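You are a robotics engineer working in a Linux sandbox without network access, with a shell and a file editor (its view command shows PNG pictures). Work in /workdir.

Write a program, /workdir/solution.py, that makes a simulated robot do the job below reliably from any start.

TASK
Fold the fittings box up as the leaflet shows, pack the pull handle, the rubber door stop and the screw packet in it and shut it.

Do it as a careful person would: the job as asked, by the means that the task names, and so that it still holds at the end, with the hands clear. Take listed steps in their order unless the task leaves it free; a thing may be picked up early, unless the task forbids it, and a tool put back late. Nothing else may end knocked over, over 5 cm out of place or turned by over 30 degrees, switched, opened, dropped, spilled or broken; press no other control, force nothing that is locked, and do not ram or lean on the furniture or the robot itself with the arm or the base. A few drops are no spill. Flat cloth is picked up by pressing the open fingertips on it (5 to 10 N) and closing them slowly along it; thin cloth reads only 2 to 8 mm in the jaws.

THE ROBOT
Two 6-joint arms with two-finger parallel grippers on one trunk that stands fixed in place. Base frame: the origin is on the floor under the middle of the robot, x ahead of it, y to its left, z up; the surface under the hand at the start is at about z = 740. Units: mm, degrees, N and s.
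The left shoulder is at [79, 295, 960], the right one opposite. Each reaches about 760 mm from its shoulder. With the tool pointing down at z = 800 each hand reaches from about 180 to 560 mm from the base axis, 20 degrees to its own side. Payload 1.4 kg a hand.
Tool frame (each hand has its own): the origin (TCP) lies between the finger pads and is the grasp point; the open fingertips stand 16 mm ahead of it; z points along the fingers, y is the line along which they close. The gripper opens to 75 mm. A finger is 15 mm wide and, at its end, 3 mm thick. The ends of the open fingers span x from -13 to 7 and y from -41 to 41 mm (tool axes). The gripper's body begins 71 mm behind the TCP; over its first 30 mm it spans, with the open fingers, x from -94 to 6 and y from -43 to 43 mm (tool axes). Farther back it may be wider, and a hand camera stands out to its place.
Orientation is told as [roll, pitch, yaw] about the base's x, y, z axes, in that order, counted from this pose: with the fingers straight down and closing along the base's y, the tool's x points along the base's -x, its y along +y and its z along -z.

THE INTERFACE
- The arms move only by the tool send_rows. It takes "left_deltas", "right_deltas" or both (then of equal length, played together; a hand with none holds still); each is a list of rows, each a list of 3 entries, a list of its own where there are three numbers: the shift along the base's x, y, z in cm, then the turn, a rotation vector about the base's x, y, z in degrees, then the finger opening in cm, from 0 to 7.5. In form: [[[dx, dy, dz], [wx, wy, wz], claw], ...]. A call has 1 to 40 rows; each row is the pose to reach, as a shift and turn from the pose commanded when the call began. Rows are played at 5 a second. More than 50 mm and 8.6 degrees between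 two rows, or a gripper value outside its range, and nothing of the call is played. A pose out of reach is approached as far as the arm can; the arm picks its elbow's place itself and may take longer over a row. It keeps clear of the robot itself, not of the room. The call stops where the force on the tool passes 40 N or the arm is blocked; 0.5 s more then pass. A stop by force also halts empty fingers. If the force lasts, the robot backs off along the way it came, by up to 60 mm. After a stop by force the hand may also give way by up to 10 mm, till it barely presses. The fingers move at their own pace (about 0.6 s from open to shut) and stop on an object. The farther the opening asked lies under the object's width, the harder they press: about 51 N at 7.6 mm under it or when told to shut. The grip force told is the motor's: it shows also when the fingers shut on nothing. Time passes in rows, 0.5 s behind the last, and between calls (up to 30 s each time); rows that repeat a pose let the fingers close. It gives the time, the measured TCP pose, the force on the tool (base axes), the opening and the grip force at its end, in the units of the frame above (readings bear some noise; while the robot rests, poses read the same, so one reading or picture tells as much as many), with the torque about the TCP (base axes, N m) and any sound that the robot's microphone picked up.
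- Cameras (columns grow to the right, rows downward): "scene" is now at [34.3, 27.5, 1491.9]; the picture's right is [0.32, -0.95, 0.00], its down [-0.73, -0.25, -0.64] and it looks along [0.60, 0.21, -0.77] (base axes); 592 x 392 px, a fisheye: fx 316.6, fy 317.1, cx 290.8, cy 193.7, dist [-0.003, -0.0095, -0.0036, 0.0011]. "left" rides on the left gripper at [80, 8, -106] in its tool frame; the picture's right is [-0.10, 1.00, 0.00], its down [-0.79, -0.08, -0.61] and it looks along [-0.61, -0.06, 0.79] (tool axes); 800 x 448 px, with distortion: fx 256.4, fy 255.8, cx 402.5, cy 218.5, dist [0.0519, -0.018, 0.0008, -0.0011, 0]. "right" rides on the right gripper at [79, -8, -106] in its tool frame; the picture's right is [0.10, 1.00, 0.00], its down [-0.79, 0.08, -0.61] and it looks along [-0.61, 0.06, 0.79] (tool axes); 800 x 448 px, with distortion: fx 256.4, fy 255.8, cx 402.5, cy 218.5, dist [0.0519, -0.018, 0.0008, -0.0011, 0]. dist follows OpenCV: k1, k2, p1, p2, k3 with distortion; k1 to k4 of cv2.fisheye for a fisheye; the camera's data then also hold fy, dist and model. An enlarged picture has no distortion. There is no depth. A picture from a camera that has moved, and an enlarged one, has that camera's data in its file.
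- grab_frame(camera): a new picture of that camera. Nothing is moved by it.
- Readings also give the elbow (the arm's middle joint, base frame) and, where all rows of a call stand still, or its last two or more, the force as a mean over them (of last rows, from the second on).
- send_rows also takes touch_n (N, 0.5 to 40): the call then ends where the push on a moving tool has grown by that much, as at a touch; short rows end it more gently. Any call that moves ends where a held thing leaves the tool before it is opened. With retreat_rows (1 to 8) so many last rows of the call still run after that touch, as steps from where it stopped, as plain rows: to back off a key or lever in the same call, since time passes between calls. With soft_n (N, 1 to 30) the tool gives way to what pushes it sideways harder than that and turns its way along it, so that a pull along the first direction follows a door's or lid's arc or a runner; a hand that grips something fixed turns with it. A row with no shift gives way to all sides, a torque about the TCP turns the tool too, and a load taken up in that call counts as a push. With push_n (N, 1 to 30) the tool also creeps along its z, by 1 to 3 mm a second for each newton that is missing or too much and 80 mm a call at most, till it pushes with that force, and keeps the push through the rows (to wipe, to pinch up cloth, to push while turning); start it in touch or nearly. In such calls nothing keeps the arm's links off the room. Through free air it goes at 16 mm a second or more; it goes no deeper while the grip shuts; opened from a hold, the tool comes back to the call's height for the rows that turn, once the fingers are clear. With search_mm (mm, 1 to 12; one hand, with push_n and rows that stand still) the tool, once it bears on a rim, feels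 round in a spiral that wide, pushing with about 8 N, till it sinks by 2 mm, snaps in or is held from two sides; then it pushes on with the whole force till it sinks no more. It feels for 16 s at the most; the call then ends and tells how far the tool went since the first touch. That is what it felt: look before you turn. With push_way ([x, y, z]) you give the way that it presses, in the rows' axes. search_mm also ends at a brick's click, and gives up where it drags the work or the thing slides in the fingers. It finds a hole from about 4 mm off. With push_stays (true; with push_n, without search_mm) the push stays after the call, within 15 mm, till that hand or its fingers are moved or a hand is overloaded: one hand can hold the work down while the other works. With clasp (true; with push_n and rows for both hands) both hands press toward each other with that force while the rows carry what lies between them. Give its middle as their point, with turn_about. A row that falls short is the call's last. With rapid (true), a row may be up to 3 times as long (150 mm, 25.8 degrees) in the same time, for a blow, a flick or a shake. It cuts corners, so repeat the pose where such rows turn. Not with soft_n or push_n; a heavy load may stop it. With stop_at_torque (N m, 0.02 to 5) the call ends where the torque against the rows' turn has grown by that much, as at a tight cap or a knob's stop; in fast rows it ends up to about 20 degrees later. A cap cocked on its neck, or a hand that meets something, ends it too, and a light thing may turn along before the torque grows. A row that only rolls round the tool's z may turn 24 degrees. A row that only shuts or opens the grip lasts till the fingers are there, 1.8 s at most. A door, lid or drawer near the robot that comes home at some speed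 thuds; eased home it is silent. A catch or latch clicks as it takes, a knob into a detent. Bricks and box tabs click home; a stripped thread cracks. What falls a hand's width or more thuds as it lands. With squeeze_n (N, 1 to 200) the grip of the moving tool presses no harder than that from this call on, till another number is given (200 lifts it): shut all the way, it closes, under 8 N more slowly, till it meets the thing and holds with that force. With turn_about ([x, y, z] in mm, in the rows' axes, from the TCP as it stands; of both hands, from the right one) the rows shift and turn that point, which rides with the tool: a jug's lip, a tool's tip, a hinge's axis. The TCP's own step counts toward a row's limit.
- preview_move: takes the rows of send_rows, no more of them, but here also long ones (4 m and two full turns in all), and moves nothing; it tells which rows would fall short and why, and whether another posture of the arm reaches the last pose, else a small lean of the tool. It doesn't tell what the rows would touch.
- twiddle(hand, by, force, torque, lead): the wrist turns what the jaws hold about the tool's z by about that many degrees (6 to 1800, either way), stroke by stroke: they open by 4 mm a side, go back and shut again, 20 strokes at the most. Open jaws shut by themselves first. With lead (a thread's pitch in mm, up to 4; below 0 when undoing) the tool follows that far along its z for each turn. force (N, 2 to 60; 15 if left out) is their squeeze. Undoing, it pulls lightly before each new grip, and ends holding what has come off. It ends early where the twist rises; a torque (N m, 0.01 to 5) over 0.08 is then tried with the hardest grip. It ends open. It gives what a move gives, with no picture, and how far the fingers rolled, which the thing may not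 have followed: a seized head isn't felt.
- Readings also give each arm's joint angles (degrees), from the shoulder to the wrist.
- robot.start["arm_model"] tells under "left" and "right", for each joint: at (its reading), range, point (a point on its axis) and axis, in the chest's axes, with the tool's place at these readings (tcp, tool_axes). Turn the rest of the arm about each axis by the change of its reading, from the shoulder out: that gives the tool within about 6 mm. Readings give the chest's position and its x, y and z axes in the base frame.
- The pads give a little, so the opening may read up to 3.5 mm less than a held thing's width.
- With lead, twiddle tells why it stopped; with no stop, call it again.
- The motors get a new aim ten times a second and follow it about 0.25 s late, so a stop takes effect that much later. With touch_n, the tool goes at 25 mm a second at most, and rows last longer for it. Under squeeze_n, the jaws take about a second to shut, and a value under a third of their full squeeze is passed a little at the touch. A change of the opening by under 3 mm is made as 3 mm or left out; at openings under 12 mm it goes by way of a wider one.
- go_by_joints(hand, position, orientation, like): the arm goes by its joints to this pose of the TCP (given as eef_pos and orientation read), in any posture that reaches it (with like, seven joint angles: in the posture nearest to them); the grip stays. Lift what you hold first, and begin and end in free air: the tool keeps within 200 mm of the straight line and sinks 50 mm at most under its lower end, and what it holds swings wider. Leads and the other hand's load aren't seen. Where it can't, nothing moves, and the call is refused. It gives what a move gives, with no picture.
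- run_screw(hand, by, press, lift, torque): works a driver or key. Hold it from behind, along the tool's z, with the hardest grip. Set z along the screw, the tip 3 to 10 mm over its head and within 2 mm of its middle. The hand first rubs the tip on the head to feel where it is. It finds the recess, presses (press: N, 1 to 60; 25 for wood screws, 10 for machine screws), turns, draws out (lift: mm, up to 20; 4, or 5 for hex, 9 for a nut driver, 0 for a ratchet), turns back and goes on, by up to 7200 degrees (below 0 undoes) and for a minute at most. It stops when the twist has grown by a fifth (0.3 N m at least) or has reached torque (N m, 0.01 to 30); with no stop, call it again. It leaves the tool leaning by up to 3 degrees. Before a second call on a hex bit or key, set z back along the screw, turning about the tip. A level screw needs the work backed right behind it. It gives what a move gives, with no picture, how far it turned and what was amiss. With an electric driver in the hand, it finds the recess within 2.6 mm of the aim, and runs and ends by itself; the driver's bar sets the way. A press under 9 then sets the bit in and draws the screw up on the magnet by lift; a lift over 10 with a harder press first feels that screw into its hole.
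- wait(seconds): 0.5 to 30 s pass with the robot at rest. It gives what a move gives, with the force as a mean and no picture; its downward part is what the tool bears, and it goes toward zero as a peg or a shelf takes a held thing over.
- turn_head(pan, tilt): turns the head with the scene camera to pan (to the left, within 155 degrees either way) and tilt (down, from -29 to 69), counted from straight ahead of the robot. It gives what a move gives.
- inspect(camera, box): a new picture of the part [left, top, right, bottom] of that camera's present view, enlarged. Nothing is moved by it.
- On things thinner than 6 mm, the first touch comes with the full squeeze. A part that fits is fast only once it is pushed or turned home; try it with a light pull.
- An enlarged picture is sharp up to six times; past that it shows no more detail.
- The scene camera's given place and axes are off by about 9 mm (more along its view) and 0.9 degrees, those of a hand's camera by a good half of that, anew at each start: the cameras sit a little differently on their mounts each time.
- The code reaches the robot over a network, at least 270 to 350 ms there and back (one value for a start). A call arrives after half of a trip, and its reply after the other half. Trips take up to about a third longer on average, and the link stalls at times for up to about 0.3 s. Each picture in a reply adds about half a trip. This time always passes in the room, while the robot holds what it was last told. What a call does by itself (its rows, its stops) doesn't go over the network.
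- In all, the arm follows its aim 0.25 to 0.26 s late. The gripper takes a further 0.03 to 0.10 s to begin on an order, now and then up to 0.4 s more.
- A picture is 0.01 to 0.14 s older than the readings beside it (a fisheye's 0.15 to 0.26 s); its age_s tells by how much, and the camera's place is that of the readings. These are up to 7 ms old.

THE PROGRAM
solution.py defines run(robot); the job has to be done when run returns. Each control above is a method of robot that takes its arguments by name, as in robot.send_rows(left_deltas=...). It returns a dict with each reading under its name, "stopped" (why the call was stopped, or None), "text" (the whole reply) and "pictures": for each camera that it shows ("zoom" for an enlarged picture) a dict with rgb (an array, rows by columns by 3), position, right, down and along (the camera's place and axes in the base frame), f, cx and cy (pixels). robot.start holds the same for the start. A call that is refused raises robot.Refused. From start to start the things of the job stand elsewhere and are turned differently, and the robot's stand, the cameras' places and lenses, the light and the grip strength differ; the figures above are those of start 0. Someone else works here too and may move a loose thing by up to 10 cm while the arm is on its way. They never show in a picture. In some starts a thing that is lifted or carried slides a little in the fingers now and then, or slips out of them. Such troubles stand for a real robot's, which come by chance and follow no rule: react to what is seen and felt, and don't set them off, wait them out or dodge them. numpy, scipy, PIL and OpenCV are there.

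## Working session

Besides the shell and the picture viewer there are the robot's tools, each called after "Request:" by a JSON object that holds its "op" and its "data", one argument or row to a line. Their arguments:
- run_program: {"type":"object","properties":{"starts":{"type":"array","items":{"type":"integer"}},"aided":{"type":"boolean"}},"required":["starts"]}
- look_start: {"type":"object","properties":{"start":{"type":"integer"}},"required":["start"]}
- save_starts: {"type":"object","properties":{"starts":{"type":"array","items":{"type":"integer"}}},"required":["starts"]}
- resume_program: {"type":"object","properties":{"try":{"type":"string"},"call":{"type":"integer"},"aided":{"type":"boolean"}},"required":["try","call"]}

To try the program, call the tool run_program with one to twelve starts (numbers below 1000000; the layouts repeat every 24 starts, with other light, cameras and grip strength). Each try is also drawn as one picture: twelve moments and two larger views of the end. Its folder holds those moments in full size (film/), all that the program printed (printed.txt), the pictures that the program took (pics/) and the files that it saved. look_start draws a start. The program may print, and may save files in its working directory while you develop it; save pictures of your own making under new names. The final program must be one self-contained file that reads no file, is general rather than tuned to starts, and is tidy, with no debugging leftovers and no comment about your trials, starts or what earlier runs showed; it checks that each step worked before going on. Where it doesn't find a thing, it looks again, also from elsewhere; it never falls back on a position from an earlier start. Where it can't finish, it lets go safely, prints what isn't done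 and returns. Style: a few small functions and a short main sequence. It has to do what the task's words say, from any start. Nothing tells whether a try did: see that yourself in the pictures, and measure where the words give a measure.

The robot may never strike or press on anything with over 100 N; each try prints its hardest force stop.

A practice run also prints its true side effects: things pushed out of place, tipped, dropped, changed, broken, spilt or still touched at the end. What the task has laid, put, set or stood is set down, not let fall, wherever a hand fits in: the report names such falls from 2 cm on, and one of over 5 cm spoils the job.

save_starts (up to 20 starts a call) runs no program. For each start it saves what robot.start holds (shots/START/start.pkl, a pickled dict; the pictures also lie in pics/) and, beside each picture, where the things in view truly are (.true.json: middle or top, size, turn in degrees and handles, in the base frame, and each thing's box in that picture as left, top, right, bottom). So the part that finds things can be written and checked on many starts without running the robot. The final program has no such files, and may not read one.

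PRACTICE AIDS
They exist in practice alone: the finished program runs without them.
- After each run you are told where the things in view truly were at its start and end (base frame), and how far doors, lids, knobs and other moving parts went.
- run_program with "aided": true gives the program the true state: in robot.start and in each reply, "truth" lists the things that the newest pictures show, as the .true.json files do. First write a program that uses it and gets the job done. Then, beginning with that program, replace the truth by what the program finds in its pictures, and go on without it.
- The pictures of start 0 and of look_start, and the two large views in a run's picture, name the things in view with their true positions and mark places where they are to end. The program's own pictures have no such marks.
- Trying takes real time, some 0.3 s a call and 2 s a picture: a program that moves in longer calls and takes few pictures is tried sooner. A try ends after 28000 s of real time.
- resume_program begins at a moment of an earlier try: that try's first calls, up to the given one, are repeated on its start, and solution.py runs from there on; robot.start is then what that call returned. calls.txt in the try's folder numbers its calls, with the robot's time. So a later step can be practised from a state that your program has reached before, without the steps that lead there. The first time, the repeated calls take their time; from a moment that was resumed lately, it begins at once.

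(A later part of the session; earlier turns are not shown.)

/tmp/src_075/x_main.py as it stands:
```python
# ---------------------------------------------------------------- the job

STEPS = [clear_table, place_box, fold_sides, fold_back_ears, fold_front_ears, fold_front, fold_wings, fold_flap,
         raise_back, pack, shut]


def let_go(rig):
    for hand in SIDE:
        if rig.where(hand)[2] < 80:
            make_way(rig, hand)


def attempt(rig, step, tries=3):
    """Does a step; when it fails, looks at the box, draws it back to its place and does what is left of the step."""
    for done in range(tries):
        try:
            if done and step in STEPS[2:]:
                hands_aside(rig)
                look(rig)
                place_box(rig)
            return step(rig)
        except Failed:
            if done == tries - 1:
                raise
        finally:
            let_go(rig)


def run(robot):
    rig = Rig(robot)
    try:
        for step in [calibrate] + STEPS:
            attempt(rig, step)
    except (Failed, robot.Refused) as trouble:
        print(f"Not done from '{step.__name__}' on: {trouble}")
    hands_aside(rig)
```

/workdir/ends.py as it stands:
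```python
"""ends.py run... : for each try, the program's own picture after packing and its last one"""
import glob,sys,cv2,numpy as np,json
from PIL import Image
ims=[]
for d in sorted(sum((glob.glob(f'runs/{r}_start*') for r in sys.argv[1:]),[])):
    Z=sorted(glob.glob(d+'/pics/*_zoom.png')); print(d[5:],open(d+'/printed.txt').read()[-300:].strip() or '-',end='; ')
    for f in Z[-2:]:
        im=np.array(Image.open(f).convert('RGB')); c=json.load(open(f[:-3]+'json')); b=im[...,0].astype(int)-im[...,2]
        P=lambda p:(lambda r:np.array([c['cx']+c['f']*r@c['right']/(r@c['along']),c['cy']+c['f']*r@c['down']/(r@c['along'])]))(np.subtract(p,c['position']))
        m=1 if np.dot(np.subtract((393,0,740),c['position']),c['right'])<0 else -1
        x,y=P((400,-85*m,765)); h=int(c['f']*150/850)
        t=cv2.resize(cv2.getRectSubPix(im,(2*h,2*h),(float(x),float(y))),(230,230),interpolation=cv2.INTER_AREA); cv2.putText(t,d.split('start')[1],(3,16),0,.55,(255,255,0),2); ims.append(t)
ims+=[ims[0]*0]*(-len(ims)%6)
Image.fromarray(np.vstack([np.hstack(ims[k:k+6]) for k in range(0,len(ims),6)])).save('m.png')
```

```bash
cd /workdir; cat src/e_things.py src/g_shut.py src/x_main.py
```

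```text
# ---------------------------------------------------------------- the things to be packed

Grip = namedtuple("Grip", "cost hand point frame pitch opening thing")
PACKING_PITCH = 12
SEEN = 0.5
BLANK_ROOM = whole((105, -185), (155, -135), (155, 135), (142, 250), (88, 314))
WORK_ROOM = whole((55, -230), (55, -190), (105, -190), (135, -140), (600, -140), (600, 315), (45, 315), (45, 350))


class Table:
    """A plan of the table: how far each spot is from what lies or stands there, and from the room the box needs."""

    def __init__(self, rig):
        belief, self.step = rig.belief, 4
        rgb, self.places = belief.plan(rig.shoot("scene"), (420, 0), 640, self.step, 0)
        on_the_way = [(self.places.reshape(-1, 3) - (x, y, 0)) @ turn(yaw * Z) * (1, belief.mirror, 1)
                      for x, y, yaw in np.linspace(belief.get("place"), work_place(rig), 8)]
        covered = [within(BLANK_ROOM, points) for points in on_the_way] + [within(WORK_ROOM, on_the_way[-1])]
        covered = np.reshape(covered, (-1, *rgb.shape[:2]))
        off_box = self.step * distance_from(covered[0])
        self.free = bare_table(rgb, (off_box > 15) & (off_box < 50) & (self.places[..., 0] > 230)) | (off_box < 25)
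        self.apart = self.step * distance_from(covered.any(0))
        self.short_of_table = self.places[..., 0] < belief.brink + 30
        rim = belief.rim(RIM_POINT)
        self.walls = belief.to_base(rim[rim[:, 2] > 10])

    def read(self, field, points):
        return sample(field, (np.asarray(points)[:, :2] - self.places[0, 0, :2])[:, ::-1] / self.step)

    def room(self, thing, also_free=False):
        """How far each spot is from anything but this thing."""
        own = np.linalg.norm(self.places[..., :2] - thing.place[:2], axis=2) < max(thing.size) / 2 + 28
        return self.step * distance_from(~(self.free | own | also_free))

    def trust(self, thing):
        """1 if table or box lies round most of a thing that is seen, down to a half if none does."""
        return min(1, 0.5 + 0.8 * self.read(self.free.astype(float), girth(thing, 28)).mean())

    def free_to(self):
        """The x up to which nothing stands behind the box's work place."""
        x, y, _ = self.places[~self.free].T
        return x[(x > WORK_X + 100) & (abs(y) < 200)].min(initial=np.inf)

    def in_the_way(self, thing):
        return self.read(self.apart, girth(thing)).min() < 6

    def clear_height(self, start, end):
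        """The height at which the fingertips pass the box between two points."""
        near = cdist(self.walls[:, :2], np.linspace(start[:2], end[:2], 20)).min(1) < 120
        return self.walls[near, 2].max(initial=TABLE + 30) + 55

    def spare_spot(self, grip):
        """A free spot beside the box's room, where the same hand takes the thing easily."""
        hand, length, width = grip.hand, max(grip.thing.size), grip.thing.size[1]
        apart = cv2.erode(self.apart, np.ones(((length - width) // self.step + 1, 1))) - width / 2
        reach = np.linalg.norm((self.places - shoulder(hand))[..., :2], axis=2)
        cost = (20 * np.maximum(0, 18 - apart) + 5 * np.maximum(0, abs(reach - 365) - 125)
                + 5 * np.maximum(0, abs(self.places[..., 1] - 290 * SIDE[hand]) - 130)
                + 5 * np.maximum(0, 280 + 2 * landing_pitch(grip) - self.places[..., 0])
                + 0.1 * np.linalg.norm(self.places[..., :2] - (400, 280 * SIDE[hand]), axis=2)
                - np.interp(self.room(grip.thing) - length / 2, (-60, 10, 80), (-300, 0, 40)))
        return self.places.reshape(-1, 3)[cost.argmin()]


def find_things(rig, table, missed):
    """Where and how the things lie; the hands' cameras look for what the head does not see."""
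    found = {thing.name: thing for thing in WAYS_TO_LIE}
    for camera, side in (("scene", 1), ("scene", -1), *SIDE.items()):
        if camera == "scene":
            shot = rig.shoot(camera, (490, 270 * side), 340)
        elif any(thing.score < SEEN for thing in found.values()):
            rig.move({camera: [within_reach(rig, camera, np.array([420, 250 * side, TABLE + 250]), gap=75)]}, hold=1)
            shot = rig.shoot(camera)
            hands_aside(rig)
        else:
            break
        spots = np.array(list(product(range(230, 800, 100), side * np.arange(50, 560, 100), [TABLE])))
        for thing in rig.belief.search_things(shot, spots):
            misses = sum(miss.name == thing.name and np.hypot(*(miss.place - thing.place)[:2]) < 25 for miss in missed)
            score = thing.score * table.trust(thing) * 0.9**misses
            if score > found[thing.name].score:
                found[thing.name] = thing._replace(score=score)
    for thing in found.values():
        if thing.score < SEEN:
            raise Failed(f"the {thing.name} was not found")
    return list(found.values())


def hand_parts(opening):
    """Where the hand's body, camera, wrist and fingers lie from the fingertips, and the room that each wants."""
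    parts = np.array([[-90, 0, -90, 60], [90, 0, -125, 70], [65, 0, -185, 85]]
                     + [[0, side * (opening / 2 + 2 + back / 4), -back, 12] for side in (-1, 1) for back in (0, 18, 35)])
    return parts[:, :3], parts[:, 3]


def grips_on(thing):
    """The ways for either hand near it to take a thing; upright, square and narrow ones cost least."""
    hands = [hand for hand, side in SIDE.items() if thing.place[1] * side > -60]
    for hand, (across, width), side, skew, pitch, roll in product(
            hands, thing.grips.items(), (0, 180), (0, -10, 10, -20, 20),
            (PACKING_PITCH, 0, 20, 28, 36, 43, 50), (0, -10, 10, -20, 20, -28, 28)):
        head, slant = thing.place[2] + across + side + skew, abs(np.sin(np.radians(roll)))
        if width * slant < 8 and width + abs(skew) / 2 <= 65 and abs(head % 360 - 180) <= 130:
            ahead = -turn(head * Z) @ X
            frame = turn(roll * ahead) @ attitude(head, pitch * ahead)
            point = np.array([*thing.place[:2], TABLE + 2 + (width / 2 + 15) * slant])
            point += 6 * frame[:, 2] * (1, 1, 0) - ahead * max(0, pitch - 40)
            cost = abs(pitch - PACKING_PITCH) + 2 * abs(roll) + 1.5 * abs(skew) + 1.5 * max(0, width - 40)
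            yield Grip(cost, hand, point, frame, pitch, min(75, width + abs(skew) / 2 + 30), thing)


def plan_grips(table, thing, things):
    """Grips on a thing, the best first: within the joints' ranges and clear of the box and of other things."""
    room, grips = table.room(thing, table.short_of_table), []
    solids = KDTree(np.concatenate([table.walls] + [girth(other) for other in things if other is not thing]))
    for grip in grips_on(thing):
        q = joint_angles(grip.hand, grip.point - grip.frame @ TIP, grip.frame)
        beyond = np.maximum(0, [3 * (24 - q[2]), *(abs(q[3:]) - (82, 82, 105))]).sum() + abs(allowed(grip.hand, q) - q).sum()
        parts, wanted = hand_parts(grip.opening)
        parts = grip.point + parts @ grip.frame.T
        lowness = np.interp(parts[:, 2] - TABLE, (50, 110, 200), (1.25, 0.25, 0.1))
        crowding = (np.maximum(0, wanted - table.read(room, parts)) @ lowness
                    + 150 * np.maximum(0, 1 - solids.query(parts)[0] / wanted).sum())
        strain = abs(q[5]) / 20 + 1.5 * max(0, 48 - q[2]) + 30 * beyond
        grips.append(grip._replace(cost=grip.cost + strain + crowding))
    return sorted(grips, key=lambda grip: grip.cost)


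def holds(rig, hand):
    return rig.gap(hand) > 1.5


def clear_of_body(rig, grip):
    """If the arm gets to a grip without meeting the robot, with some room to spare."""
    inward = unit((shoulder(grip.hand) - grip.point) * (1, 1, 0))
    q = joint_angles(grip.hand, grip.point + 8 * inward - 6 * Z - grip.frame @ TIP, grip.frame)
    rows = [rig.delta(grip.hand, rig.command[grip.hand], np.r_[allowed(grip.hand, q), 75])]
    return "would meet" not in rig.robot.preview_move(**{grip.hand + "_deltas": rows})["text"]


def raised(rig, hand, point, frame, height):
    return within_reach(rig, hand, np.array([*point[:2], max(point[2], height)]), frame)


def pick_up(rig, table, grips):
    """Takes a thing, if the hand's camera still sees it there on the way down; gives the grip, or None."""
    grip = next((grip for grip in grips[:60] if clear_of_body(rig, grip)), grips[0])
    hand, thing, ahead = grip.hand, grip.thing, grip.frame[:, 2]
    over = grip.point - (35 + thing.size[2]) * ahead + 25 * Z
    high = raised(rig, hand, over, grip.frame, table.clear_height(over, shoulder(hand)))
    hover = within_reach(rig, hand, over, grip.frame)
    rig.move({hand: [above_shoulder(rig, hand), key(gap=75), high, hover]}, hold=1)
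    for back in (15 + thing.size[2], 0):
        thing = rig.belief.check_thing(rig.shoot(hand), thing)
        if thing.score < 0.8 * SEEN:
            rig.move({hand: [hover, high]})
            return None
        point = grip.point + thing.place - grip.thing.place
        rig.move({hand: [rig.base_key(point - back * ahead, grip.frame, grip.opening)]}, 18, hold=1)
    rig.grasp(hand, 15)
    rig.move({hand: [hover, high]}, 20)
    return grip if holds(rig, hand) else None


def set_down(rig, table, grip, point, frame):
    """Carries a thing to over a point, lowers it there and lets go; tells if it stayed in the fingers so long."""
    hand, start = grip.hand, rig.belief.to_base(rig.where(grip.hand))
    height, near = table.clear_height(start, point), within_reach(rig, hand, point + 55 * Z, frame)
    rig.move({hand: [raised(rig, hand, start, grip.frame, height), raised(rig, hand, point, frame, height)]}, 30)
    if holds(rig, hand):
        rig.move({hand: [near, within_reach(rig, hand, point, frame)]}, 18, hold=2)
    held = holds(rig, hand)
    if held:
        rig.move({hand: [key(gap=min(75, rig.gap(hand) + 16))]}, hold=2)
    rig.move({hand: [near] * held + [raised(rig, hand, point, frame, table.clear_height(point, shoulder(hand)))]}, 30)
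    return held


def landing_pitch(grip):
    """The pitch at which a thing is put down beside the box; one that stood on end is tipped till it lies."""
    if on_end(grip.thing):
        return grip.pitch + (32 if grip.pitch < 20 else -32)
    return min(grip.pitch, 10 + grip.pitch / 2)


def move_aside(rig, table, grip):
    set_down(rig, table, grip, table.spare_spot(grip) + Z, attitude(180, (landing_pitch(grip), 0)))


def picked_up(rig, wanted):
    """Picks up the wanted things, the far ones last, till a new look shows none."""
    missed = []
    for _ in range(10):
        hands_aside(rig)
        look(rig)
        table = Table(rig)
        things = find_things(rig, table, missed)
        choices = [plan_grips(table, thing, things) for thing in things if wanted(table, thing)]
        if not choices:
            return
        grips = min(choices, key=lambda grips: max(20, grips[0].pitch))
        rig.laid.discard(grips[0].thing.name)
        grip = pick_up(rig, table, grips)
        if grip:
            yield table, grip
        else:
            missed.append(grips[0].thing)
    raise Failed(f"the {grips[0].thing.name} could not be brought to its place")


def clear_table(rig):
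    """Moves things that lie in the box's room to within easy reach beside it."""
    for table, grip in picked_up(rig, Table.in_the_way):
        move_aside(rig, table, grip)
    rig.free_to = Table(rig).free_to()


def place_box(rig, edge=0):
    """Draws the box to its work place, or so much nearer that a finger has room beyond the edge at this u.

    A second draw aims past the place by what the box lagged behind the fingers."""
    rig.work_x = np.clip(rig.free_to - edge - 5, WORK_X - 38, WORK_X)
    goal = work_place(rig)
    for lag in (0, 0.7, 0.7, 1, 1):
        if out_of_place(rig) > 1:
            slide_box(rig, goal + lag * np.clip(goal - rig.belief.get("place"), (-20, -20, -5), (20, 20, 5)))
    if out_of_place(rig) > 1:
        raise Failed("the box could not be drawn into reach")


def packed(rig, thing):
    """If a thing was laid in the box and lies there, clear of where the flap and the wings come down."""
    return thing.name in rig.laid and (abs(rig.belief.to_box(girth(thing))[:, :2] - (0, 10)) < (86, 64)).all()


def pack(rig):
    """Lays the things in the box; one that has to be taken at a slant is first put down within easy reach."""
    for table, grip in picked_up(rig, lambda _, thing: on_end(thing) or not packed(rig, thing)):
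        frame = turn(rig.belief.get("place")[2] * Z) @ attitude(180, ((grip.pitch + 3 * PACKING_PITCH) / 4, 0))
        if grip.pitch > 20 or on_end(grip.thing):
            move_aside(rig, table, grip)
        elif set_down(rig, table, grip, rig.belief.to_base((*PLACES_IN_BOX[grip.thing.name], CARD + 1)), frame):
            rig.laid.add(grip.thing.name)




# ---------------------------------------------------------------- shutting

TUCKED = [{"back": back, "lid": slope - back, "flap": 268 - slope} for back in (80, 85, 90) for slope in range(168, 185, 2)]


def astride(lid, reach, tilt, along=0, down=0):
    """One finger on the lid, so far from its crease; the other lies beyond the lid's end, by tilt degrees lower."""
    at, frame = on_panel("lid", [-10, 125.6 + reach, -1], {"back": 90, "lid": lid})
    return key(at, 180, (0, lid + tilt - 90), 74, 37, frame @ (0, -along, down))


def prop(push):
    """The shut fingers against the back wall."""
    return key((-10, 80, 38), 180, (0, -60), 0, 0, (0, -push, -push / 5))


def against_prop(rig, *stages):
    front, back = rig.hands()
    rig.move({front: [astride(*stage) for stage in stages], back: [prop(stage[3] + 1) for stage in stages]}, 10, hold=1)
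    peek(rig, front)


def bring_lid_over(rig):
    """Swings the lid over the box while the other hand bears on the front wall; then that hand takes the lid over."""
    front, back = rig.hands()
    bear_on_front(rig, front, 12)
    look(rig)
    wall, lid = rig.angle("back"), rig.angle("lid")
    stages = between(("back", "lid", "reach", "push"), (wall - 15, lid, 112, 0), (88, max(lid, 8), 112, 1),
                     (90, max(lid, 44), 95, 1.5), (90, 58, 85, 2))
    rig.move({back: [key((-60, 345, 150), 180, (0, -25), 0, 0), key((-65, 300, 65), lean=(0, -52))]})
    rig.move({back: [on_lid(**stage) for stage in stages] + [key(force=-2 * Z)]}, 18)
    peek(rig, front)
    rig.move({front: [key((0, -60, 60)), key((-30, -105, 70), lean=(0, 40)), key((-30, -145, 130), 180, (0, 20), 74),
                      astride(48, 135, 62)]}, 25)
    rig.move({front: [astride(54, 122, 52), astride(60, 122, 45, down=1.2)]}, 12)
    rig.move({back: [on_lid(90, 45, 80, 0), key((-10, 105, 70)), key((-10, 100, 38), lean=(0, -60))]}, 25)
    rig.move({back: [prop(0.5)]}, 12)
    peek(rig, front)


def tuck_flap(rig):
    """Bends the flap in till it lies along the finger, and lowers it behind the front wall; tells if it went in."""
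    front, _ = rig.hands()
    against_prop(rig, (60, 118, 20, 0, 1.2), (59, 99, 10, 0.5, 1.5), (59, 88, 21, 1.5, 1.7))
    against_prop(rig, (59, 75, 26, 5, 2))
    for push, tilt in ((8, 25), (11, 28)):
        against_prop(rig, (60, 66, tilt, push, 2))
        against_prop(rig, (77, 66, 20, push, 2.5))
        against_prop(rig, (78, 72, 19, 0, 2), (79, 82, 15, 0, 2))
        against_prop(rig, (88, 84, -10, 0, 6))
        if rig.where(front)[2] < 64:
            return True
    return False


def shut(rig):
    front, back = rig.hands()
    ajar = [{**folds, "flap": rig.angle("flap")} for folds in OPEN if folds["back"] < 67]
    bring_lid_over(rig)
    if tuck_flap(rig):
        against_prop(rig, (91, 84, -14, 0, 10))
        rig.move({back: [prop(5)]}, 8, hold=1)
        peek(rig, front)
    rig.move({back: [key((-10, 100, 40))]}, 12)
    for hand in (back, front):
        make_way(rig, hand)
    rig.robot.wait(seconds=5)
    look(rig, TUCKED + ajar)
    if rig.angle("back") + rig.angle("lid") < 174:
        raise Failed("the lid is not shut")
# ---------------------------------------------------------------- the job

STEPS = [clear_table, fold_sides, fold_back_ears, fold_front_ears, fold_front, fold_wings, fold_flap, raise_back,
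         pack, shut]


def let_go(rig):
    for hand in SIDE:
        if rig.where(hand)[2] < 80:
            make_way(rig, hand)


def attempt(rig, step, tries=3):
    """Does a step; when it fails, looks at the box, draws it back to its place and does what is left of the step."""
    for done in range(tries):
        try:
            if done and step in STEPS[1:]:
                hands_aside(rig)
                look(rig)
                place_box(rig)
            return step(rig)
        except Failed:
            if done == tries - 1:
                raise
        finally:
            let_go(rig)


def run(robot):
    rig = Rig(robot)
    try:
        for step in [calibrate] + STEPS:
            attempt(rig, step)
    except (Failed, robot.Refused) as trouble:
        print(f"Not done from '{step.__name__}' on: {trouble}")
    hands_aside(rig)
```

```bash
cd /workdir; cat src/f_fold.py src/y_dev.py src/z_run.py
```

```text
# ---------------------------------------------------------------- folding

def on_panel(name, flat, angles):
    """Where a point of the flat blank lies at these folds, and its panel's axes."""
    frame, shift = fold(angles)[name]
    return frame @ flat + shift, frame


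def hold(rig, hand, at, lean, press=22, edge=0):
    """Brings the box to its work place and pins it to the table there with shut fingers."""
    place_box(rig, edge)
    if hand not in rig.pinning():
        at = np.array([*at, CARD])
        rig.move({hand: [key(at + 80 * Z, 180, (0, lean), 0, 0), key(at + 10 * Z)]})
        rig.move({hand: [key(at), key(force=-press * Z)]}, 12)
        look(rig)


def outer_pad(head, way, gap):
    return np.sign(attitude(head, (0, 0))[:, 1] @ way) * gap / 2


def rolled(head, lean, way, angle):
    """The heading and lean of a hand that has turned with a panel by this angle."""
    return head_and_lean(turn(np.cross(way, Z) * angle) @ attitude(head, lean))


def start_fold(rig, hand, edge, way, depth, head, lean, roll=47):
    """Catches a flat panel's edge with one finger, pins the card behind its crease with the other and rolls it up."""
    at, gap, press = np.array([*edge, CARD]) - (depth + 7) * way, depth + 15, -23 * Z - 4 * way
    pad = -outer_pad(head, way, gap)
    rolling = [key(at + 4 * way, *rolled(head, lean, way, angle), depth - 12 if angle > 25 else 0, pad * depth / gap,
                   press + (Z + 0.4 * way) * angle / 5) for angle in (0, 12, 24, 33, roll)]
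    for tilt in (-2, -1, -3, -2, 0):
        rig.move({hand: [key(at + 70 * Z, *rolled(head, lean, way, tilt), gap, pad), key(at + 10 * Z)]})
        rig.move({hand: [key(at), key(force=press), key(gap=0, force=press)]}, 10, hold=3, squeeze_n=19)
        rig.move({hand: rolling[:3]}, 28, hold=2)
        caught = rig.gap(hand) > depth - 16
        if caught:
            rig.move({hand: rolling[3:]}, 28, hold=1)
        rig.move({hand: [key(at + 4 * way + 3 * Z), key(gap=gap, pad=pad), key(at + 45 * Z, head, lean)]})
        if caught:
            return
    raise Failed("a panel's edge could not be lifted")


def bend(rig, hand, name, edge, poses, force, head, lean, wedge=2):
    """Takes a panel's raised edge with the inside of the outer finger and carries it through these folds."""
    way, path = PANELS[name][2], []
    for share, angles in zip(np.linspace(0, 1, len(poses)), poses):
        at, frame = on_panel(name, [*edge, 0], angles)
        low = max(0, 1 - 2.5 * share)
        pose, finger = rolled(head, lean, way, -wedge * low), turn(np.cross(Z, way) * wedge * low) @ Z
        at = at - 2 * frame @ way - 10 * (finger if frame[:, 2] @ finger > 0 else frame @ way)
        push = min(2 * share, 0.25 + 0.75 * share) * Z - 0.45 * low * way
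        path.append(key([*at[:2], max(at[2], 2)], *pose, force=force * frame @ push))
    at = path[0][AT] + (11 + wedge / 5) * way
    rig.move({hand: [key(at + 70 * Z, path[0][HEAD], path[0][LEAN], 70, outer_pad(head, way, 70)), key(at)]})
    rig.move({hand: path}, 14, hold=1)
    rig.insist(hand, unit(path[-1][FORCE]), 2 * force)
    peek(rig, hand)
    back = [key(waypoint[AT] + 2 * Z) for waypoint in path[-2:len(path) * 2 // 5 - 1:-1]]
    rig.move({hand: back + [key(back[-1][AT] + 10 * way), key(back[-1][AT] + 10 * way + 55 * Z)]}, 14)


def sweep(name, first, last, count=10):
    return [{name: angle} for angle in np.linspace(first, last, count)]


def any_fold(name):
    return sweep(name, -60, 140, 101) if name.endswith(" ear") else sweep(name, 0, 140, 71)


def between(names, *stages):
    steps = [np.linspace(a, b, 4)[:3] for a, b in zip(stages, stages[1:])] + [stages[-1:]]
    return [dict(zip(names, angles)) for angles in np.concatenate(steps)]


def fold_panel(rig, hand, name, edge, head, lean, peak, force, least):
    """Folds a flat panel so far over that it stays at the least angle or more when it has sprung back."""
    _, crease, way, _ = PANELS[name]
    for more in (0, 5, 10):
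        if rig.angle(name) >= least:
            return
        if rig.angle(name) < 32:
            start_fold(rig, hand, edge, way, np.subtract(edge, crease) @ way[:2], head, lean)
        bend(rig, hand, name, edge, sweep(name, 10, peak + more, 11), force, head, lean)
        make_way(rig, hand)
        look(rig, any_fold(name))
    if rig.angle(name) < least:
        raise Failed(f"the {name} does not stay up")


def fold_sides(rig):
    front, back = rig.hands()
    for name, u, lean in (("far side", 150.5, 20), ("near side", -150.5, 5)):
        hold(rig, back, (-15, 55), -38, edge=u)
        fold_panel(rig, front, name, (u, -50), 270, (0, lean), peak=148, force=7, least=68)


def swing_ear(rig, hand, name, lever):
    """Swings a standing ear in with the outer finger, tip first and rising, so that it does not dig in."""
    parent, crease, way, _ = PANELS[name]
    (u, v), path = np.sign(crease), []
    for angle in np.linspace(min(rig.angle(name) - 28, -38), 112, 8):
        at, frame = on_panel(name, np.array([u * (112 + max(0, angle) / 25), crease[1], -5]) + lever * way,
                             {parent: 74 if angle > 0 else 90, name: angle})
        lean = np.interp(angle, (-40, 0), (0, 14)) * frame[0, 2], -36 * v
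        path.append(key(at, 180 - 90 * v, lean, force=0.7 * frame[:, 2]))
    at, head = path[0][AT], path[0][HEAD]
    rig.move({hand: [key(at + 75 * Z, head, path[0][LEAN], 72, outer_pad(head, u * X, 72)), key(at)]})
    rig.move({hand: path}, 16, hold=1)
    peek(rig, hand)
    rig.move({hand: [key(path[4][AT]), key(path[3][AT] + 12 * way + 10 * Z), key(path[3][AT] + 12 * way + 65 * Z)]}, 25)


def pinch_ear(rig, hand, name, width):
    """Straddles a side wall, which doubles its ear back, and squeezes the two together."""
    u, v = np.sign(PANELS[name][1])
    away, over = np.array([u * 110, v * 128, 24]), np.array([u * 99, v * 52, 24])
    rig.move({hand: [key(away + 55 * Z, 180 - 90 * v, (0, -25 * v), 60, 0), key(away)]})
    rig.move({hand: [key(over)]}, 16)
    rig.move({hand: [key(over - u * (width / 2 - 4) * X, gap=width)]}, hold=3, squeeze_n=200)
    peek(rig, hand)
    rig.move({hand: [key(over, gap=50), key(over + 28 * v * Y), key(over + 28 * v * Y + 55 * Z)]}, 25)


def fold_ears(rig, hand, end, width, least):
    for name in (f"near {end} ear", f"far {end} ear"):
        look(rig, any_fold(name))
        for lever, share in ((43, 1), (37, 0.8), (46, 0.6)):
            if rig.angle(name) >= least:
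                break
            if rig.angle(name) < 55:
                swing_ear(rig, hand, name, lever)
            pinch_ear(rig, hand, name, width * share)
            make_way(rig, hand)
            rig.belief.set_folds({name: 90})
            look(rig, any_fold(PANELS[name][0]), any_fold(name))
        if rig.angle(name) < least:
            raise Failed(f"the {name} does not stay in")


def fold_back_ears(rig):
    front, back = rig.hands()
    hold(rig, front, (-15, -28), 30, 14)
    fold_ears(rig, back, "back", width=12, least=85)


def fold_front_ears(rig):
    """These ears are left to spring out a little, so that they lie against the front wall when it comes up."""
    front, back = rig.hands()
    hold(rig, back, (-15, 55), -38, 14)
    fold_ears(rig, front, "front", width=31, least=64)


FRONT = ("front", "top", "inner")
LOCKED = {"front": 90, "top": 80, "inner": 100, "near side": 90, "far side": 90, "near front ear": 90, "far front ear": 90}
UNLOCKED = [dict(zip(FRONT, (wall, 0.7 * curl, 0.3 * curl))) for wall in range(0, 80, 4) for curl in range(0, 140, 10)]


def raise_front(rig, hand):
    """Lifts the three front panels as one and bends them up against the ears."""
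    start_fold(rig, hand, (-25, -178), -Y, 50, 180, (0, 0), 38)
    bend(rig, hand, "inner", (-20, -178), between(FRONT, (0, 5, 5), (45, 10, 15), (84, 14, 18)), 1.5, 180, (10, 0), 35)
    make_way(rig, hand)
    look(rig, UNLOCKED)
    if rig.angle("front") < 25:
        raise Failed("the front wall does not stay up")


def along_top(wall, top, depth=58, gap=None):
    """Fingers that reach so far down over the inner wall and the wall's top, at these folds."""
    at, _ = on_panel("top", [-18, depth - 181, CARD / 2], {"front": wall, "top": top})
    return key(at, *rolled(180, (10, 0), Y, 90 - wall - top), gap, 0)


def crease_top(rig, hand):
    """Takes the inner wall and the narrow wall top together and bends them over, so that they will clear the ears."""
    wall, top = rig.angle("front"), rig.angle("top") + rig.angle("inner")
    rig.move({hand: [along_top(wall, top, -20, 44)]})
    rig.move({hand: [along_top(wall, top)]}, 20)
    rig.grasp(hand, 20)
    peek(rig, hand)
    rig.move({hand: [along_top(*folds) for folds in np.linspace((wall, top), (42, 96), 5)]}, 30, hold=1)
    peek(rig, hand)
    rig.move({hand: [along_top(47, 48)]}, 30)
    rig.move({hand: [key(gap=36), along_top(47, 48, -20)]}, 25)
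    make_way(rig, hand)
    look(rig, UNLOCKED)


def on_inner(*stages):
    """The inner finger on the inner wall, through stages of three folds and a push along v and z."""
    return [key(on_panel("inner", [-10, -166, 0], stage)[0], 180, (0, 0), 66, 33, (0, stage["v"], stage["z"]))
            for stage in between(FRONT + ("v", "z"), *stages)]


def roll_over(rig, hand):
    """Presses the inner wall down over the ears; easing off in between lets them slide back to the front wall."""
    wall, *curl = (rig.angle(name) for name in FRONT)
    level, eased, down = (68, 82, 50, -2, -8), (84, 58, 29, 0.5, -2.5), (84, 80, 58, -2, -9)
    path = on_inner((wall - 15, *curl, 0, 0), (min(76, 150 - sum(curl)), *curl, 1, -1), level)
    rig.move({hand: [key(path[0][AT] + 40 * Z, 180, (0, 0), 66, 33), path[0]]})
    rig.move({hand: path}, 14)
    peek(rig, hand)
    for _ in range(4):
        rig.move({hand: on_inner(level, eased)}, 8, hold=2)
        peek(rig, hand)
        rig.move({hand: on_inner(eased, down)}, 14)
        peek(rig, hand)
        if rig.where(hand)[2] < 38:
            rig.move({hand: on_inner(down, (88, 84, 74, -5, -4))}, 14)
            peek(rig, hand)
            return True
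    return False


def lock_tabs(rig, hand):
    """Squeezes the inner wall against the front wall; rolling the fingers lifts it over the floor or drives it down."""
    rig.move({hand: [key(gap=0, pad=18, force=(0, -4, -2))]}, 8, hold=2, squeeze_n=200)
    peek(rig, hand)
    for squeeze, roll in ((24, 14), (30, 18), (36, 22), (30, 22)):
        lifting = [key((-10, -72, 19), lean=(0, roll), pad=0)] if rig.gap(hand) > 14 else []
        rig.move({hand: lifting + [key((-10, -73, 17), lean=(0, 0), pad=0)]}, 12, hold=3, squeeze_n=200)
        peek(rig, hand)
        if 5 < rig.gap(hand) < 14:
            rig.move({hand: [key(lean=(0, -roll), force=(0, -8, -8))]}, 12, hold=3, squeeze_n=squeeze)
            peek(rig, hand)
        if rig.clicked:
            break
    rig.move({hand: [key(), key(gap=36), key(lean=(0, 0))]}, 12)


def tuck_front(rig, hand):
    if roll_over(rig, hand):
        lock_tabs(rig, hand)
    make_way(rig, hand)
    look(rig, [LOCKED] + [{**{name: rig.angle(name) for name in LOCKED}, **folds} for folds in UNLOCKED])
    if rig.angle("front") < 90:
        raise Failed("the front wall's tabs are not in their slots")


def bear_on_front(rig, hand, force):
    """Presses the front wall's top down with both fingers."""
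    rig.move({hand: [key((0, -60, 115), 92, (0, 48), 60, 0), key((0, -60, 63))]})
    rig.move({hand: [key((0, -60, 52)), key(force=-force * Z)]}, 12, hold=2)


def fold_front(rig):
    front, back = rig.hands()
    hold(rig, back, (-20, 55), -42)
    if rig.angle("front") < 25:
        raise_front(rig, front)
    if sum(rig.angle(name) for name in FRONT) < 78:
        crease_top(rig, front)
    if rig.angle("front") < 90:
        tuck_front(rig, front)
    bear_on_front(rig, front, 27)
    if not rig.clicked:
        raise Failed("the front wall's tabs did not click home")


def fold_wings(rig):
    front, back = rig.hands()
    for name, u in (("far wing", 138), ("near wing", -138)):
        hold(rig, front, (-15, 136), 25, edge=u)
        fold_panel(rig, back, name, (u, 228), 90, (0, -20), peak=168, force=8, least=84)


def fold_flap(rig):
    """The flap is only half folded: its spring against the front wall is what keeps the lid shut."""
    front, back = rig.hands()
    hold(rig, front, (-15, -12), 32)
    fold_panel(rig, back, "flap", (-15, 310), 180, (0, 0), peak=93, force=3, least=40)


def lift_lid(rig, hand):
    """Takes the standing flap and draws the lid and the back wall up by it, so that a finger fits under them."""
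    flap = rig.angle("flap")
    path = [key(on_panel("flap", [-30, 292, 1.5], {"back": a, "lid": -max(0, a - 40) / 2, "flap": flap})[0],
                *rolled(180, (10, 0), Y, min(a, 20 + a / 2) + flap - 90)) for a in np.linspace(lid_slope(rig), 64, 9)]
    rig.move({hand: [key(path[0][AT] + 50 * turn(flap * X) @ Y, path[0][HEAD], path[0][LEAN], 40, 0), path[0]]})
    rig.grasp(hand, 20)
    rig.move({hand: path}, 30, hold=1)
    peek(rig, hand)
    rig.move({hand: path[:2:-1]}, 30)
    rig.move({hand: [key(gap=40)]}, hold=1)
    rig.move({hand: [key(path[3][AT] + (0, 5, 40)), key(path[3][AT] + (0, 90, 30))]})


def lid_slope(rig):
    _, v, z = on_panel("lid", [0, 268.5, 0], rig.belief.angles())[0]
    return np.degrees(np.arctan2(z, v - 76.5))


def on_lid(back, lid, reach, push):
    """A fingertip on the lid's outside at these folds, so far from its crease."""
    at, frame = on_panel("lid", [-10, 125.6 + reach, -3], {"back": back, "lid": lid})
    return key(at, 180, (0, -52), 0, 0, push * frame[:, 2])


def raise_back(rig):
    """Reaches under the lid and pushes on it near its crease, which brings the back wall up."""
    front, back = rig.hands()
    hold(rig, front, (-15, 30), 36, 16)
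    if lid_slope(rig) < 10:
        lift_lid(rig, back)
        look(rig, OPEN)
    if lid_slope(rig) < 10:
        raise Failed("the lid does not stay off the table")
    rig.move({back: [key((-70, 345, 110), 180, (0, -25), 0, 0), key((-75, 305, 16), lean=(0, -52))]})
    rig.move({back: [key((-10, 238, 14)), key((-10, 212, 62)), on_lid(42, 14, 100, 0), on_lid(52, 22, 90, 0),
                     on_lid(55, 22, 35, 0)]}, 22)
    peek(rig, back)
    rig.move({back: [on_lid(70, 20, 30, 2), on_lid(92, 20, 30, 3)]}, 18, hold=1)
    peek(rig, back)
    rig.move({back: [key((-10, 120, 60)), key((-10, 200, 40)), key((-40, 310, 50), lean=(0, -20))]}, 25)
    make_way(rig, back)
    look(rig, OPEN)
    if lid_slope(rig) < 28:
        raise Failed("the back wall does not stay up")


# ---- development hooks
import sys, os, pickle, time, builtins, json
np.set_printoptions(suppress=True, precision=1, linewidth=220)
_out = None
def print(*a):
    global _out
    _out = _out or open('out.txt', 'w'); _out.write(' '.join(map(str, a)) + '\n'); _out.flush()
def startno(): return int(os.getcwd().split('start')[-1].split('_')[0])
class Tap:
    def __init__(s, robot, n=0): s._r = robot; s.n = n; s.start = robot.start; s.Refused = robot.Refused; s.T = {}; s.fresh = {}
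    def __getattr__(s, name):
        def call(**kw):
            r = getattr(s._r, name)(**kw); s.n += 1
            if name in ('grab_frame', 'inspect') and r.get('truth'):
                s.fresh = {t['name']: t for t in r['truth']}; s.T.update(s.fresh)
            if name in ('send_rows', 'go_by_joints'):
                extra = [l for l in r['text'].split('\n') if not l.startswith(('t:', 'left_', 'right_', 'chest', 'head', 'truth', 'stops so far')) and 'joints allow' not in l]
                if extra or r['stopped']: print('NOTE', s.n, [e[:260] for e in extra])
            return r
        return call
def true_name(n, mirror):
    n = n.replace('far', 'right' if mirror > 0 else 'left').replace('near', 'left' if mirror > 0 else 'right').replace('wing', 'lid wing')
    return 'fittings box ' + {'front': 'front wall', 'top': 'wall top', 'inner': 'inner wall', 'back': 'back wall', 'flap': 'lid flap'}.get(n, n)
def short(n): return ''.join(w[0] for w in n.split()) if ' ' in n else n
def true_place(T, mirror):
    b = T['fittings box']; yaw = (b['yaw'] + 90) % 180 - 90
    return np.array([*b['centre'][:2], yaw])
def true_angles(T, mirror): return {n: T[true_name(n, mirror)]['now'] for n in CREASES if true_name(n, mirror) in T}
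_allowed = allowed; _warn = [0]
def allowed(hand, q):
    c = _allowed(hand, q); s = RIG and RIG[0]
    if s and sys._getframe(1).f_code.co_name == 'move' and abs(c - q).max() > .5 and _warn[0] != s.robot.n: _warn[0] = s.robot.n; print('CLIP', s.robot.n + 1, hand, q)
    return c
_S = np.array([[0, 0, 7, 3, 4], [0, -12, -5, -43, 19], [0, -96, 15, -72, 10], [0, -88, -54, -89, 14], [0, -11, 13, -81, 16], [0, -18, -19, -89, 8], [0, -38, -3, -127, 6], [0, 85, -2, -117, 9], [0, 32, 4, -119, 2], [1, 2, -8, -25, 39], [1, 30, -3, -4, 28], [1, -65, -11, 1, 29], [2, -2, 7, 0, 65], [2, -1, 2, -60, 33], [2, 0, 0, -130, 35]], float)
def clearance(qs):
    C = []
    for h, sg in SIDE.items():
        q = qs[h]; g = (q[6] if len(q) > 6 else RIG[0].last[h][GAP]) / 2
        S = np.r_[_S, [[0, x, s * (g + y), z, r] for s in (1, -1) for x, y, z, r in ((3, 2, 12, 4), (0, 8, -15, 9), (-8, 15, -52, 16), (-50, 10, -55, 12))]]
        p, a, R = chain(h, q); f = S[:, 0].astype(int)
        Rs = np.array([R, turn(q[0] * Z) @ turn(sum(q[1:4]) * Y), turn(q[0] * Z) @ turn(sum(q[1:3]) * Y)])
        C.append(p[[-1, 4, 3]][f] + np.einsum('kij,kj->ki', Rs[f], S[:, 1:4] * [1, sg, 1]))
    return (np.linalg.norm(C[0][:, None] - C[1], axis=2) - S[:, 4][:, None] - S[:, 4]).min()
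_play = Rig.play
def play(s, rows, options):
    c = min(clearance({**s.command, **r}) for r in rows)
    if c < 25: print('CLOSE', s.robot.n + 1, round(c))
    return _play(s, rows, options)
Rig.play = play
_move = Rig.move
def move(s, ways, *a, **kw):
    r = _move(s, ways, *a, **kw)
    for h in ways:
        k = s.last[h]; F = np.array(s.reply[h + '_force']) @ s.belief.frame()[1]
        pickle.dump((s.robot.n, h, s.aim[h], s.command[h], read_joints(s.reply, h), s.ways[h], k, r), open('moves.pkl', 'ab'))
        if VERBOSE[0]: print(f"{s.robot.n} {h[0]} at={k[AT].round()} o={k[3:6].round()+0} d={(s.where(h) - k[AT]).round()+0} f={k[FORCE].round()+0} F={0-F.round()} g={s.gap(h):.0f}".replace('. ', ' ').replace('.]', ']').replace('  ', ' ').replace('  ', ' ').replace('[ ', '').replace('[', '').replace(']', ''))
    return r
Rig.move = move; VERBOSE = [1]
_shoot = Rig.shoot
def shoot(s, name, *a, **kw):
    shot = _shoot(s, name, *a, **kw); os.makedirs('shots', exist_ok=True)
    pickle.dump({**{k: v for k, v in shot.items() if k not in ('brown', 'rgb', 'slope', 'fluting')}, 'png': cv2.imencode('.png', shot['rgb'])[1], 'T': s.robot.fresh, 'n': s.robot.n, 'x': s.belief.x.copy(), 'mirror': s.belief.mirror, 'args': a}, open(f'shots/{s.robot.n:03d}.pkl', 'wb'))
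    return shot
Rig.shoot = shoot
TOLD = {}
def tell(rig, tag=''):
    T = rig.robot.fresh; m = rig.belief.mirror
    N = {short(n): a for n, a in true_angles(T, m).items()}
    if 'fittings box' in T: N.update(zip(('x', 'y', 'yaw', 'tilt'), [*true_place(T, m), T['fittings box']['tilt']]))
    N = {n: a for n, a in N.items() if abs(a - TOLD.get(n, 0)) > 1.6}; TOLD.update(N)
    print('   T', rig.robot.n, ' '.join(f'{n}={a:.0f}' for n, a in N.items()), tag)
def peek(rig, cam):
    if PEEK[0]: rig.shoot(cam); tell(rig)
PEEK = [0]
_look = look
def look(rig, *choices):
    B = rig.belief; names = [n for c in choices for n in c[0]]
    try: _look(rig, *choices)
    except Failed as e:
        print('LOOKFAIL', e)
        raise
    pickle.dump((rig.robot.n, choices), open('looks.pkl', 'ab'))
    T = rig.robot.fresh; A = true_angles(T, B.mirror)
    tag = '| saw ' + ' '.join(f'{short(n)}={rig.angle(n):.0f}' + (f'({A[n]:.0f})' if abs(A.get(n, rig.angle(n)) - rig.angle(n)) > 3 else '') for n in names) + f' fit {SHARE[-1]:.2f}'
    tell(rig, tag + (f" err {B.get('place') - true_place(T, B.mirror)}" if 'fittings box' in T else f" at {B.get('place')}"))
    if ADOPT:
        B.set_folds({n: A[n] for n in names if n in A})
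        if 'front' in names and A.get('front', 0) > 84 and A.get('top', 0) + A.get('inner', 99) > 165: B.set_folds(LOCKED)
_update = Belief.update; SHARE = []
def update(s, *a): SHARE.append(_update(s, *a)); return SHARE[-1]
Belief.update = update
_check = Belief.check_thing; RIG = []; SCORES = []; _trust = Table.trust
def trust(s, t): r = _trust(s, t); SCORES.append(t._replace(score=t.score * r)); return r
def pose_no(t): return [w.parts is t.parts for w in WAYS_TO_LIE].index(True) % 3
def check_thing(s, shot, t):
    r = _check(s, shot, t)
    if RIG: print('   near', f'{r.score:.2f}', (r.place - t.place)[:2].round()); pickle.dump((RIG[0].robot.n, t.name, pose_no(t), t.place), open('checks.pkl', 'ab'))
    return r
Table.trust = trust; Belief.check_thing = check_thing
_find = find_things; FOUND = {}
def find_things(rig, *a):
    SCORES.clear(); f = _find(rig, *a); T = rig.robot.T; o = []
    for t in f:
        n, p = t.name, t.place
        if np.linalg.norm(p[:2] - FOUND.get(n, 0)) > 4:
            o.append(f"{n[:4]}{pose_no(t) or ''} {p.round().astype(int).tolist()} {t.score:.2f}/{max(m.score for m in SCORES if m.name == n and np.linalg.norm((m.place - p)[:2]) > 70):.2f}".replace(', ', ',') + (f" e{np.linalg.norm(p[:2] - T[n]['centre'][:2]):.0f}" + f" t{T[n]['tilt']}" * (T[n]['tilt'] > 10) if n in T else ''))
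        FOUND[n] = p[:2]
    if o: print('   found', rig.robot.n, *o)
    return f
_pick = pick_up
def pick_up(rig, table, grips):
    g = _pick(rig, table, grips)
    print('PICK', rig.robot.n, grips[0].thing.name[:4], g and f'c{g.cost:.0f} p{g.pitch} g{rig.gap(g.hand):.0f}'); return g
def save(rig, tag):
    d = {k: v for k, v in rig.__dict__.items() if k not in ('robot', 'reply', 'belief')}
    pickle.dump((d, rig.belief.__dict__, rig.robot.n), open(f'ck_{tag}.pkl', 'wb')); print('CHECKPOINT', tag, rig.robot.n, f"t={rig.reply['t']:.0f}")
def restore(robot, folder, tag):
    d, b, n = pickle.load(open(f'/workdir/runs/{folder}_start{startno()}/ck_{tag}.pkl', 'rb'))
    rig = Rig(Tap(robot, n)); rig.__dict__.update(d); rig.belief = Belief([0, 0, 0], 1); rig.belief.__dict__.update(b)
    return rig
class Failed(Exception):
    def __init__(s, m): super().__init__(m); print('FAILED', RIG and RIG[0].robot.n, m, np.round(SHARE[-8:], 2).tolist() if 'agree' in m else '')
def restore_at(robot, folder, n):
    import glob
    d = f'/workdir/runs/{folder}_start{startno()}'
    tag = max((pickle.load(open(f, 'rb'))[2], f.split('ck_')[1][:-4]) for f in glob.glob(d + '/ck_*.pkl') if pickle.load(open(f, 'rb'))[2] <= n)[1]
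    rig = restore(robot, folder, tag); rig.robot.n = n; f = open(d + '/moves.pkl', 'rb'); rig.later = []
    try:
        while 1:
            k, h, aim, cmd, _, ways, last, _ = pickle.load(f)
            if k <= n: rig.aim[h], rig.command[h], rig.ways[h], rig.last[h] = aim, cmd, ways, last
            else: rig.later.append((k, h, last))
    except EOFError: pass
    s = max(f for f in glob.glob(d + '/shots/*.pkl') if int(f[-7:-4]) <= n); rig.belief.x = pickle.load(open(s, 'rb'))['x']
    RIG[:] = [rig]; return rig
def see(rig, cam, name):
    rig.shoot(cam); t = rig.robot.fresh.get(name)
    print('  THING', rig.robot.n, t and (np.round(t['centre']).tolist(), t['yaw'], t['tilt']), [(rig.gap(h), rig.reply[h + '_gripper_force']) for h in SIDE])
def run(robot):
    steps = [calibrate] + STEPS; names = [f.__name__ for f in steps]
    if FROM is None: rig = Rig(Tap(robot))
    else: rig = restore(robot, *FROM); steps = steps[names.index(FROM[1]) + 1:]
    RIG[:] = [rig]
    for f in steps:
        VERBOSE[0] = 1; PEEK[0] = PEEKS == 'all' or f.__name__ in PEEKS.split()
        try: attempt(rig, f, TRIES)
        except Failed as e: print('GAVE UP', e); break
        if f is calibrate: print('shares', np.round(SHARE, 2).tolist(), rig.belief.get('place') - true_place(rig.robot.T, 1) if rig.robot.T else '')
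        save(rig, f.__name__)
        if f.__name__ == TO: return
    hands_aside(rig)
```

```bash
cd /workdir; cat dry2.py; cat last.sh; ls runs/081_start109; ls runs/081_start109/film; ls runs/081_start109/pics | wc -l; head -5 runs/081_start109/calls.txt; python3 ends.py 081
```

```text
"""dry2.py run_startN [dx dy] : kinematic dry run of the folding steps; clearance to the neighbour's screwdriver and between the arms"""
import sys,os,pickle,numpy as np,warnings; warnings.simplefilter('ignore')
from scipy.spatial.transform import Rotation as Ro
run=sys.argv[1]; n=int(run.split('start')[1]); os.makedirs(f'/tmp/dry_start{n}',exist_ok=True); os.chdir(f'/tmp/dry_start{n}')
G={'__name__':'sol'}; exec(open('/workdir/solution.py').read(),G)
def look(rig,*ch):
    for c in ch:
        for k in c[0]:
            a={'flap':50}.get(k,90)
            if k in G['FRONT']: a=G['LOCKED'][k] if c[0] is G['LOCKED'] else dict(front=38,top=5,inner=8)[k] if rig.angle('top')<1 or (k=='inner' and rig.angle('top')<6) else dict(front=38,top=38,inner=10)[k]
            if k in('back','lid') and 'flap' not in c[0]: a=dict(back=15 if rig.angle('back')<5 else 38,lid=0)[k]
            if ' ear' in k and len(ch)==1 and 'front' not in c[0]: a=-12
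            rig.belief.set_folds({k:a})
G.update(look=look, peek=lambda *a:0, place_box=lambda *a:0)
d=pickle.load(open(f'/workdir/runs/{run}/ck_clear_table.pkl','rb'))[0]
class R:
    Refused=KeyboardInterrupt
    def __init__(s):
        s.r={'t':0,'text':'t: 0 click','stopped':None}
        for h in ('left','right'):
            p,F=G['tool_pose'](h,d['command'][h]); s.r.update({h+'_eef_pos':p,h+'_orientation':Ro.from_matrix(F@G['DOWN']).as_euler('xyz',degrees=True),h+'_finger_gap':0,h+'_force':[0,0,0],h+'_gripper_force':50})
        s.start=s.r
    def send_rows(s,**kw):
        s.r=dict(s.r)
        for h in ('left','right'):
            if h+'_deltas' in kw:
                d=kw[h+'_deltas'][-1]; k=len(kw[h+'_deltas'])
                s.r[h+'_eef_pos']=np.add(s.r[h+'_eef_pos'],np.array(d[0])*10); s.r[h+'_finger_gap']=d[2]*10
                s.r[h+'_orientation']=(Ro.from_rotvec(d[1],degrees=True)*Ro.from_euler('xyz',s.r[h+'_orientation'],degrees=True)).as_euler('xyz',degrees=True)
        s.r['t']+=k*.2+.9
        return s.r
    def wait(s,**k): return s.r
rig=G['restore'](R(),run[:3],'clear_table'); G['RIG'][:]=[rig]; G['VERBOSE'][0]=0
rig.belief.x[:3]=G['work_place'](rig)+[*map(float,sys.argv[2:4] or (0,0)),0]
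G['Rig'].where=lambda s,h,pad=None:s.as_key(h,s.aim[h],0,s.last[h][7] if pad is None else pad)[:3]
G['Rig'].gap=lambda s,h:max(s.reply[h+'_finger_gap'],0) or 40
turn,Y,Z,_S=G['turn'],G['Y'],G['Z'],G['_S']
def balls(h,q,g):
    S=np.r_[_S,[[0,x,s*(g/2+y),z,r] for s in (1,-1) for x,y,z,r in ((3,2,12,4),(0,8,-15,9),(-8,15,-52,16),(-50,10,-55,12))]]
    p,a,F=G['chain'](h,q); f=S[:,0].astype(int); Rs=np.array([F,turn(q[0]*Z)@turn(sum(q[1:4])*Y),turn(q[0]*Z)@turn(sum(q[1:3])*Y)])
    return p[[-1,4,3]][f]+np.einsum('kij,kj->ki',Rs[f],S[:,1:4]*[1,G['SIDE'][h],1]),S[:,4]
ma=G['Rig'].motor_aim; W={}
def motor_aim(s,h,row):
    q,pr=ma(s,h,row); C,r=balls(h,q+s.belief.joint_error(h,q,s.ways[h]),row[6]); C[:,1]*=G['SIDE'][h]
    c=np.hypot(np.maximum(0,np.hypot(C[:,0]-484,C[:,1]-420)-21),np.maximum(0,C[:,2]-966))-r; k=c.argmin()
    fr=sys._getframe(3); key=(fr.f_code.co_name,fr.f_lineno,h[0])
    if c[k]<W.get(key,(45,))[0]: W[key]=(round(c[k]),int(k),C[k].round().tolist(),row[:6].round().tolist())
    return q,pr
G['Rig'].motor_aim=motor_aim
for f in G['STEPS'][1:]:
    if f.__name__!='pack':
        try: G['attempt'](rig,f,1)
        except G['Failed'] as e: print(e)
    else: G['hands_aside'](rig)
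for k,v in W.items():
    if k[2]=='l': print(k[:2],*v)
print([' '.join(l.split()) for l in open('out.txt') if l.startswith(('CLIP','CLOSE'))])
#!/bin/sh
# [MAX=chars] [FROM=step] last.sh [regex] [width] [run]
cd /workdir; date +%T; n=${3:-$(ls runs | tail -1 | cut -c1-3)}; for d in runs/${n}*; do echo "== $d"; (grep -hE "^(NOTE|FAILED|CLOSE)" $d/out.txt | sed -n "0,/xxxx/p" >/dev/null; sed -n "/${FROM:-.}/,\$p" $d/out.txt; tail -2 $d/printed.txt) | grep -v -e nanvar -e RuntimeWarn | cut -c1-${2:-200} | grep -E "${1:-^[^0-9]}" | sed -E 's/ err \[.*//; s/ fit (0\.[789].|1.00)//; s/CHECKPOINT/@/; s/=//g; s/^ *T [0-9]+ +\| saw *$//; s/^ *T //' | grep . | tr -s ' ' | tr '\n' ';' | head -c ${MAX:-2600}; echo; done
calls.txt
film
film.png
pics
printed.txt
solution.py
00_0s.png
01_32s.png
02_67s.png
03_114s.png
04_169s.png
05_244s.png
06_348s.png
07_488s.png
08_636s.png
09_737s.png
10_825s.png
11_919s.png
162
1 3.7 s send_rows
2 5.4 s turn_head
3 5.7 s grab_frame
4 7.0 s inspect
5 9.9 s send_rows
081_start102 -; 081_start107 -; 081_start109 -; 081_start112 -; 081_start113 -; 
```

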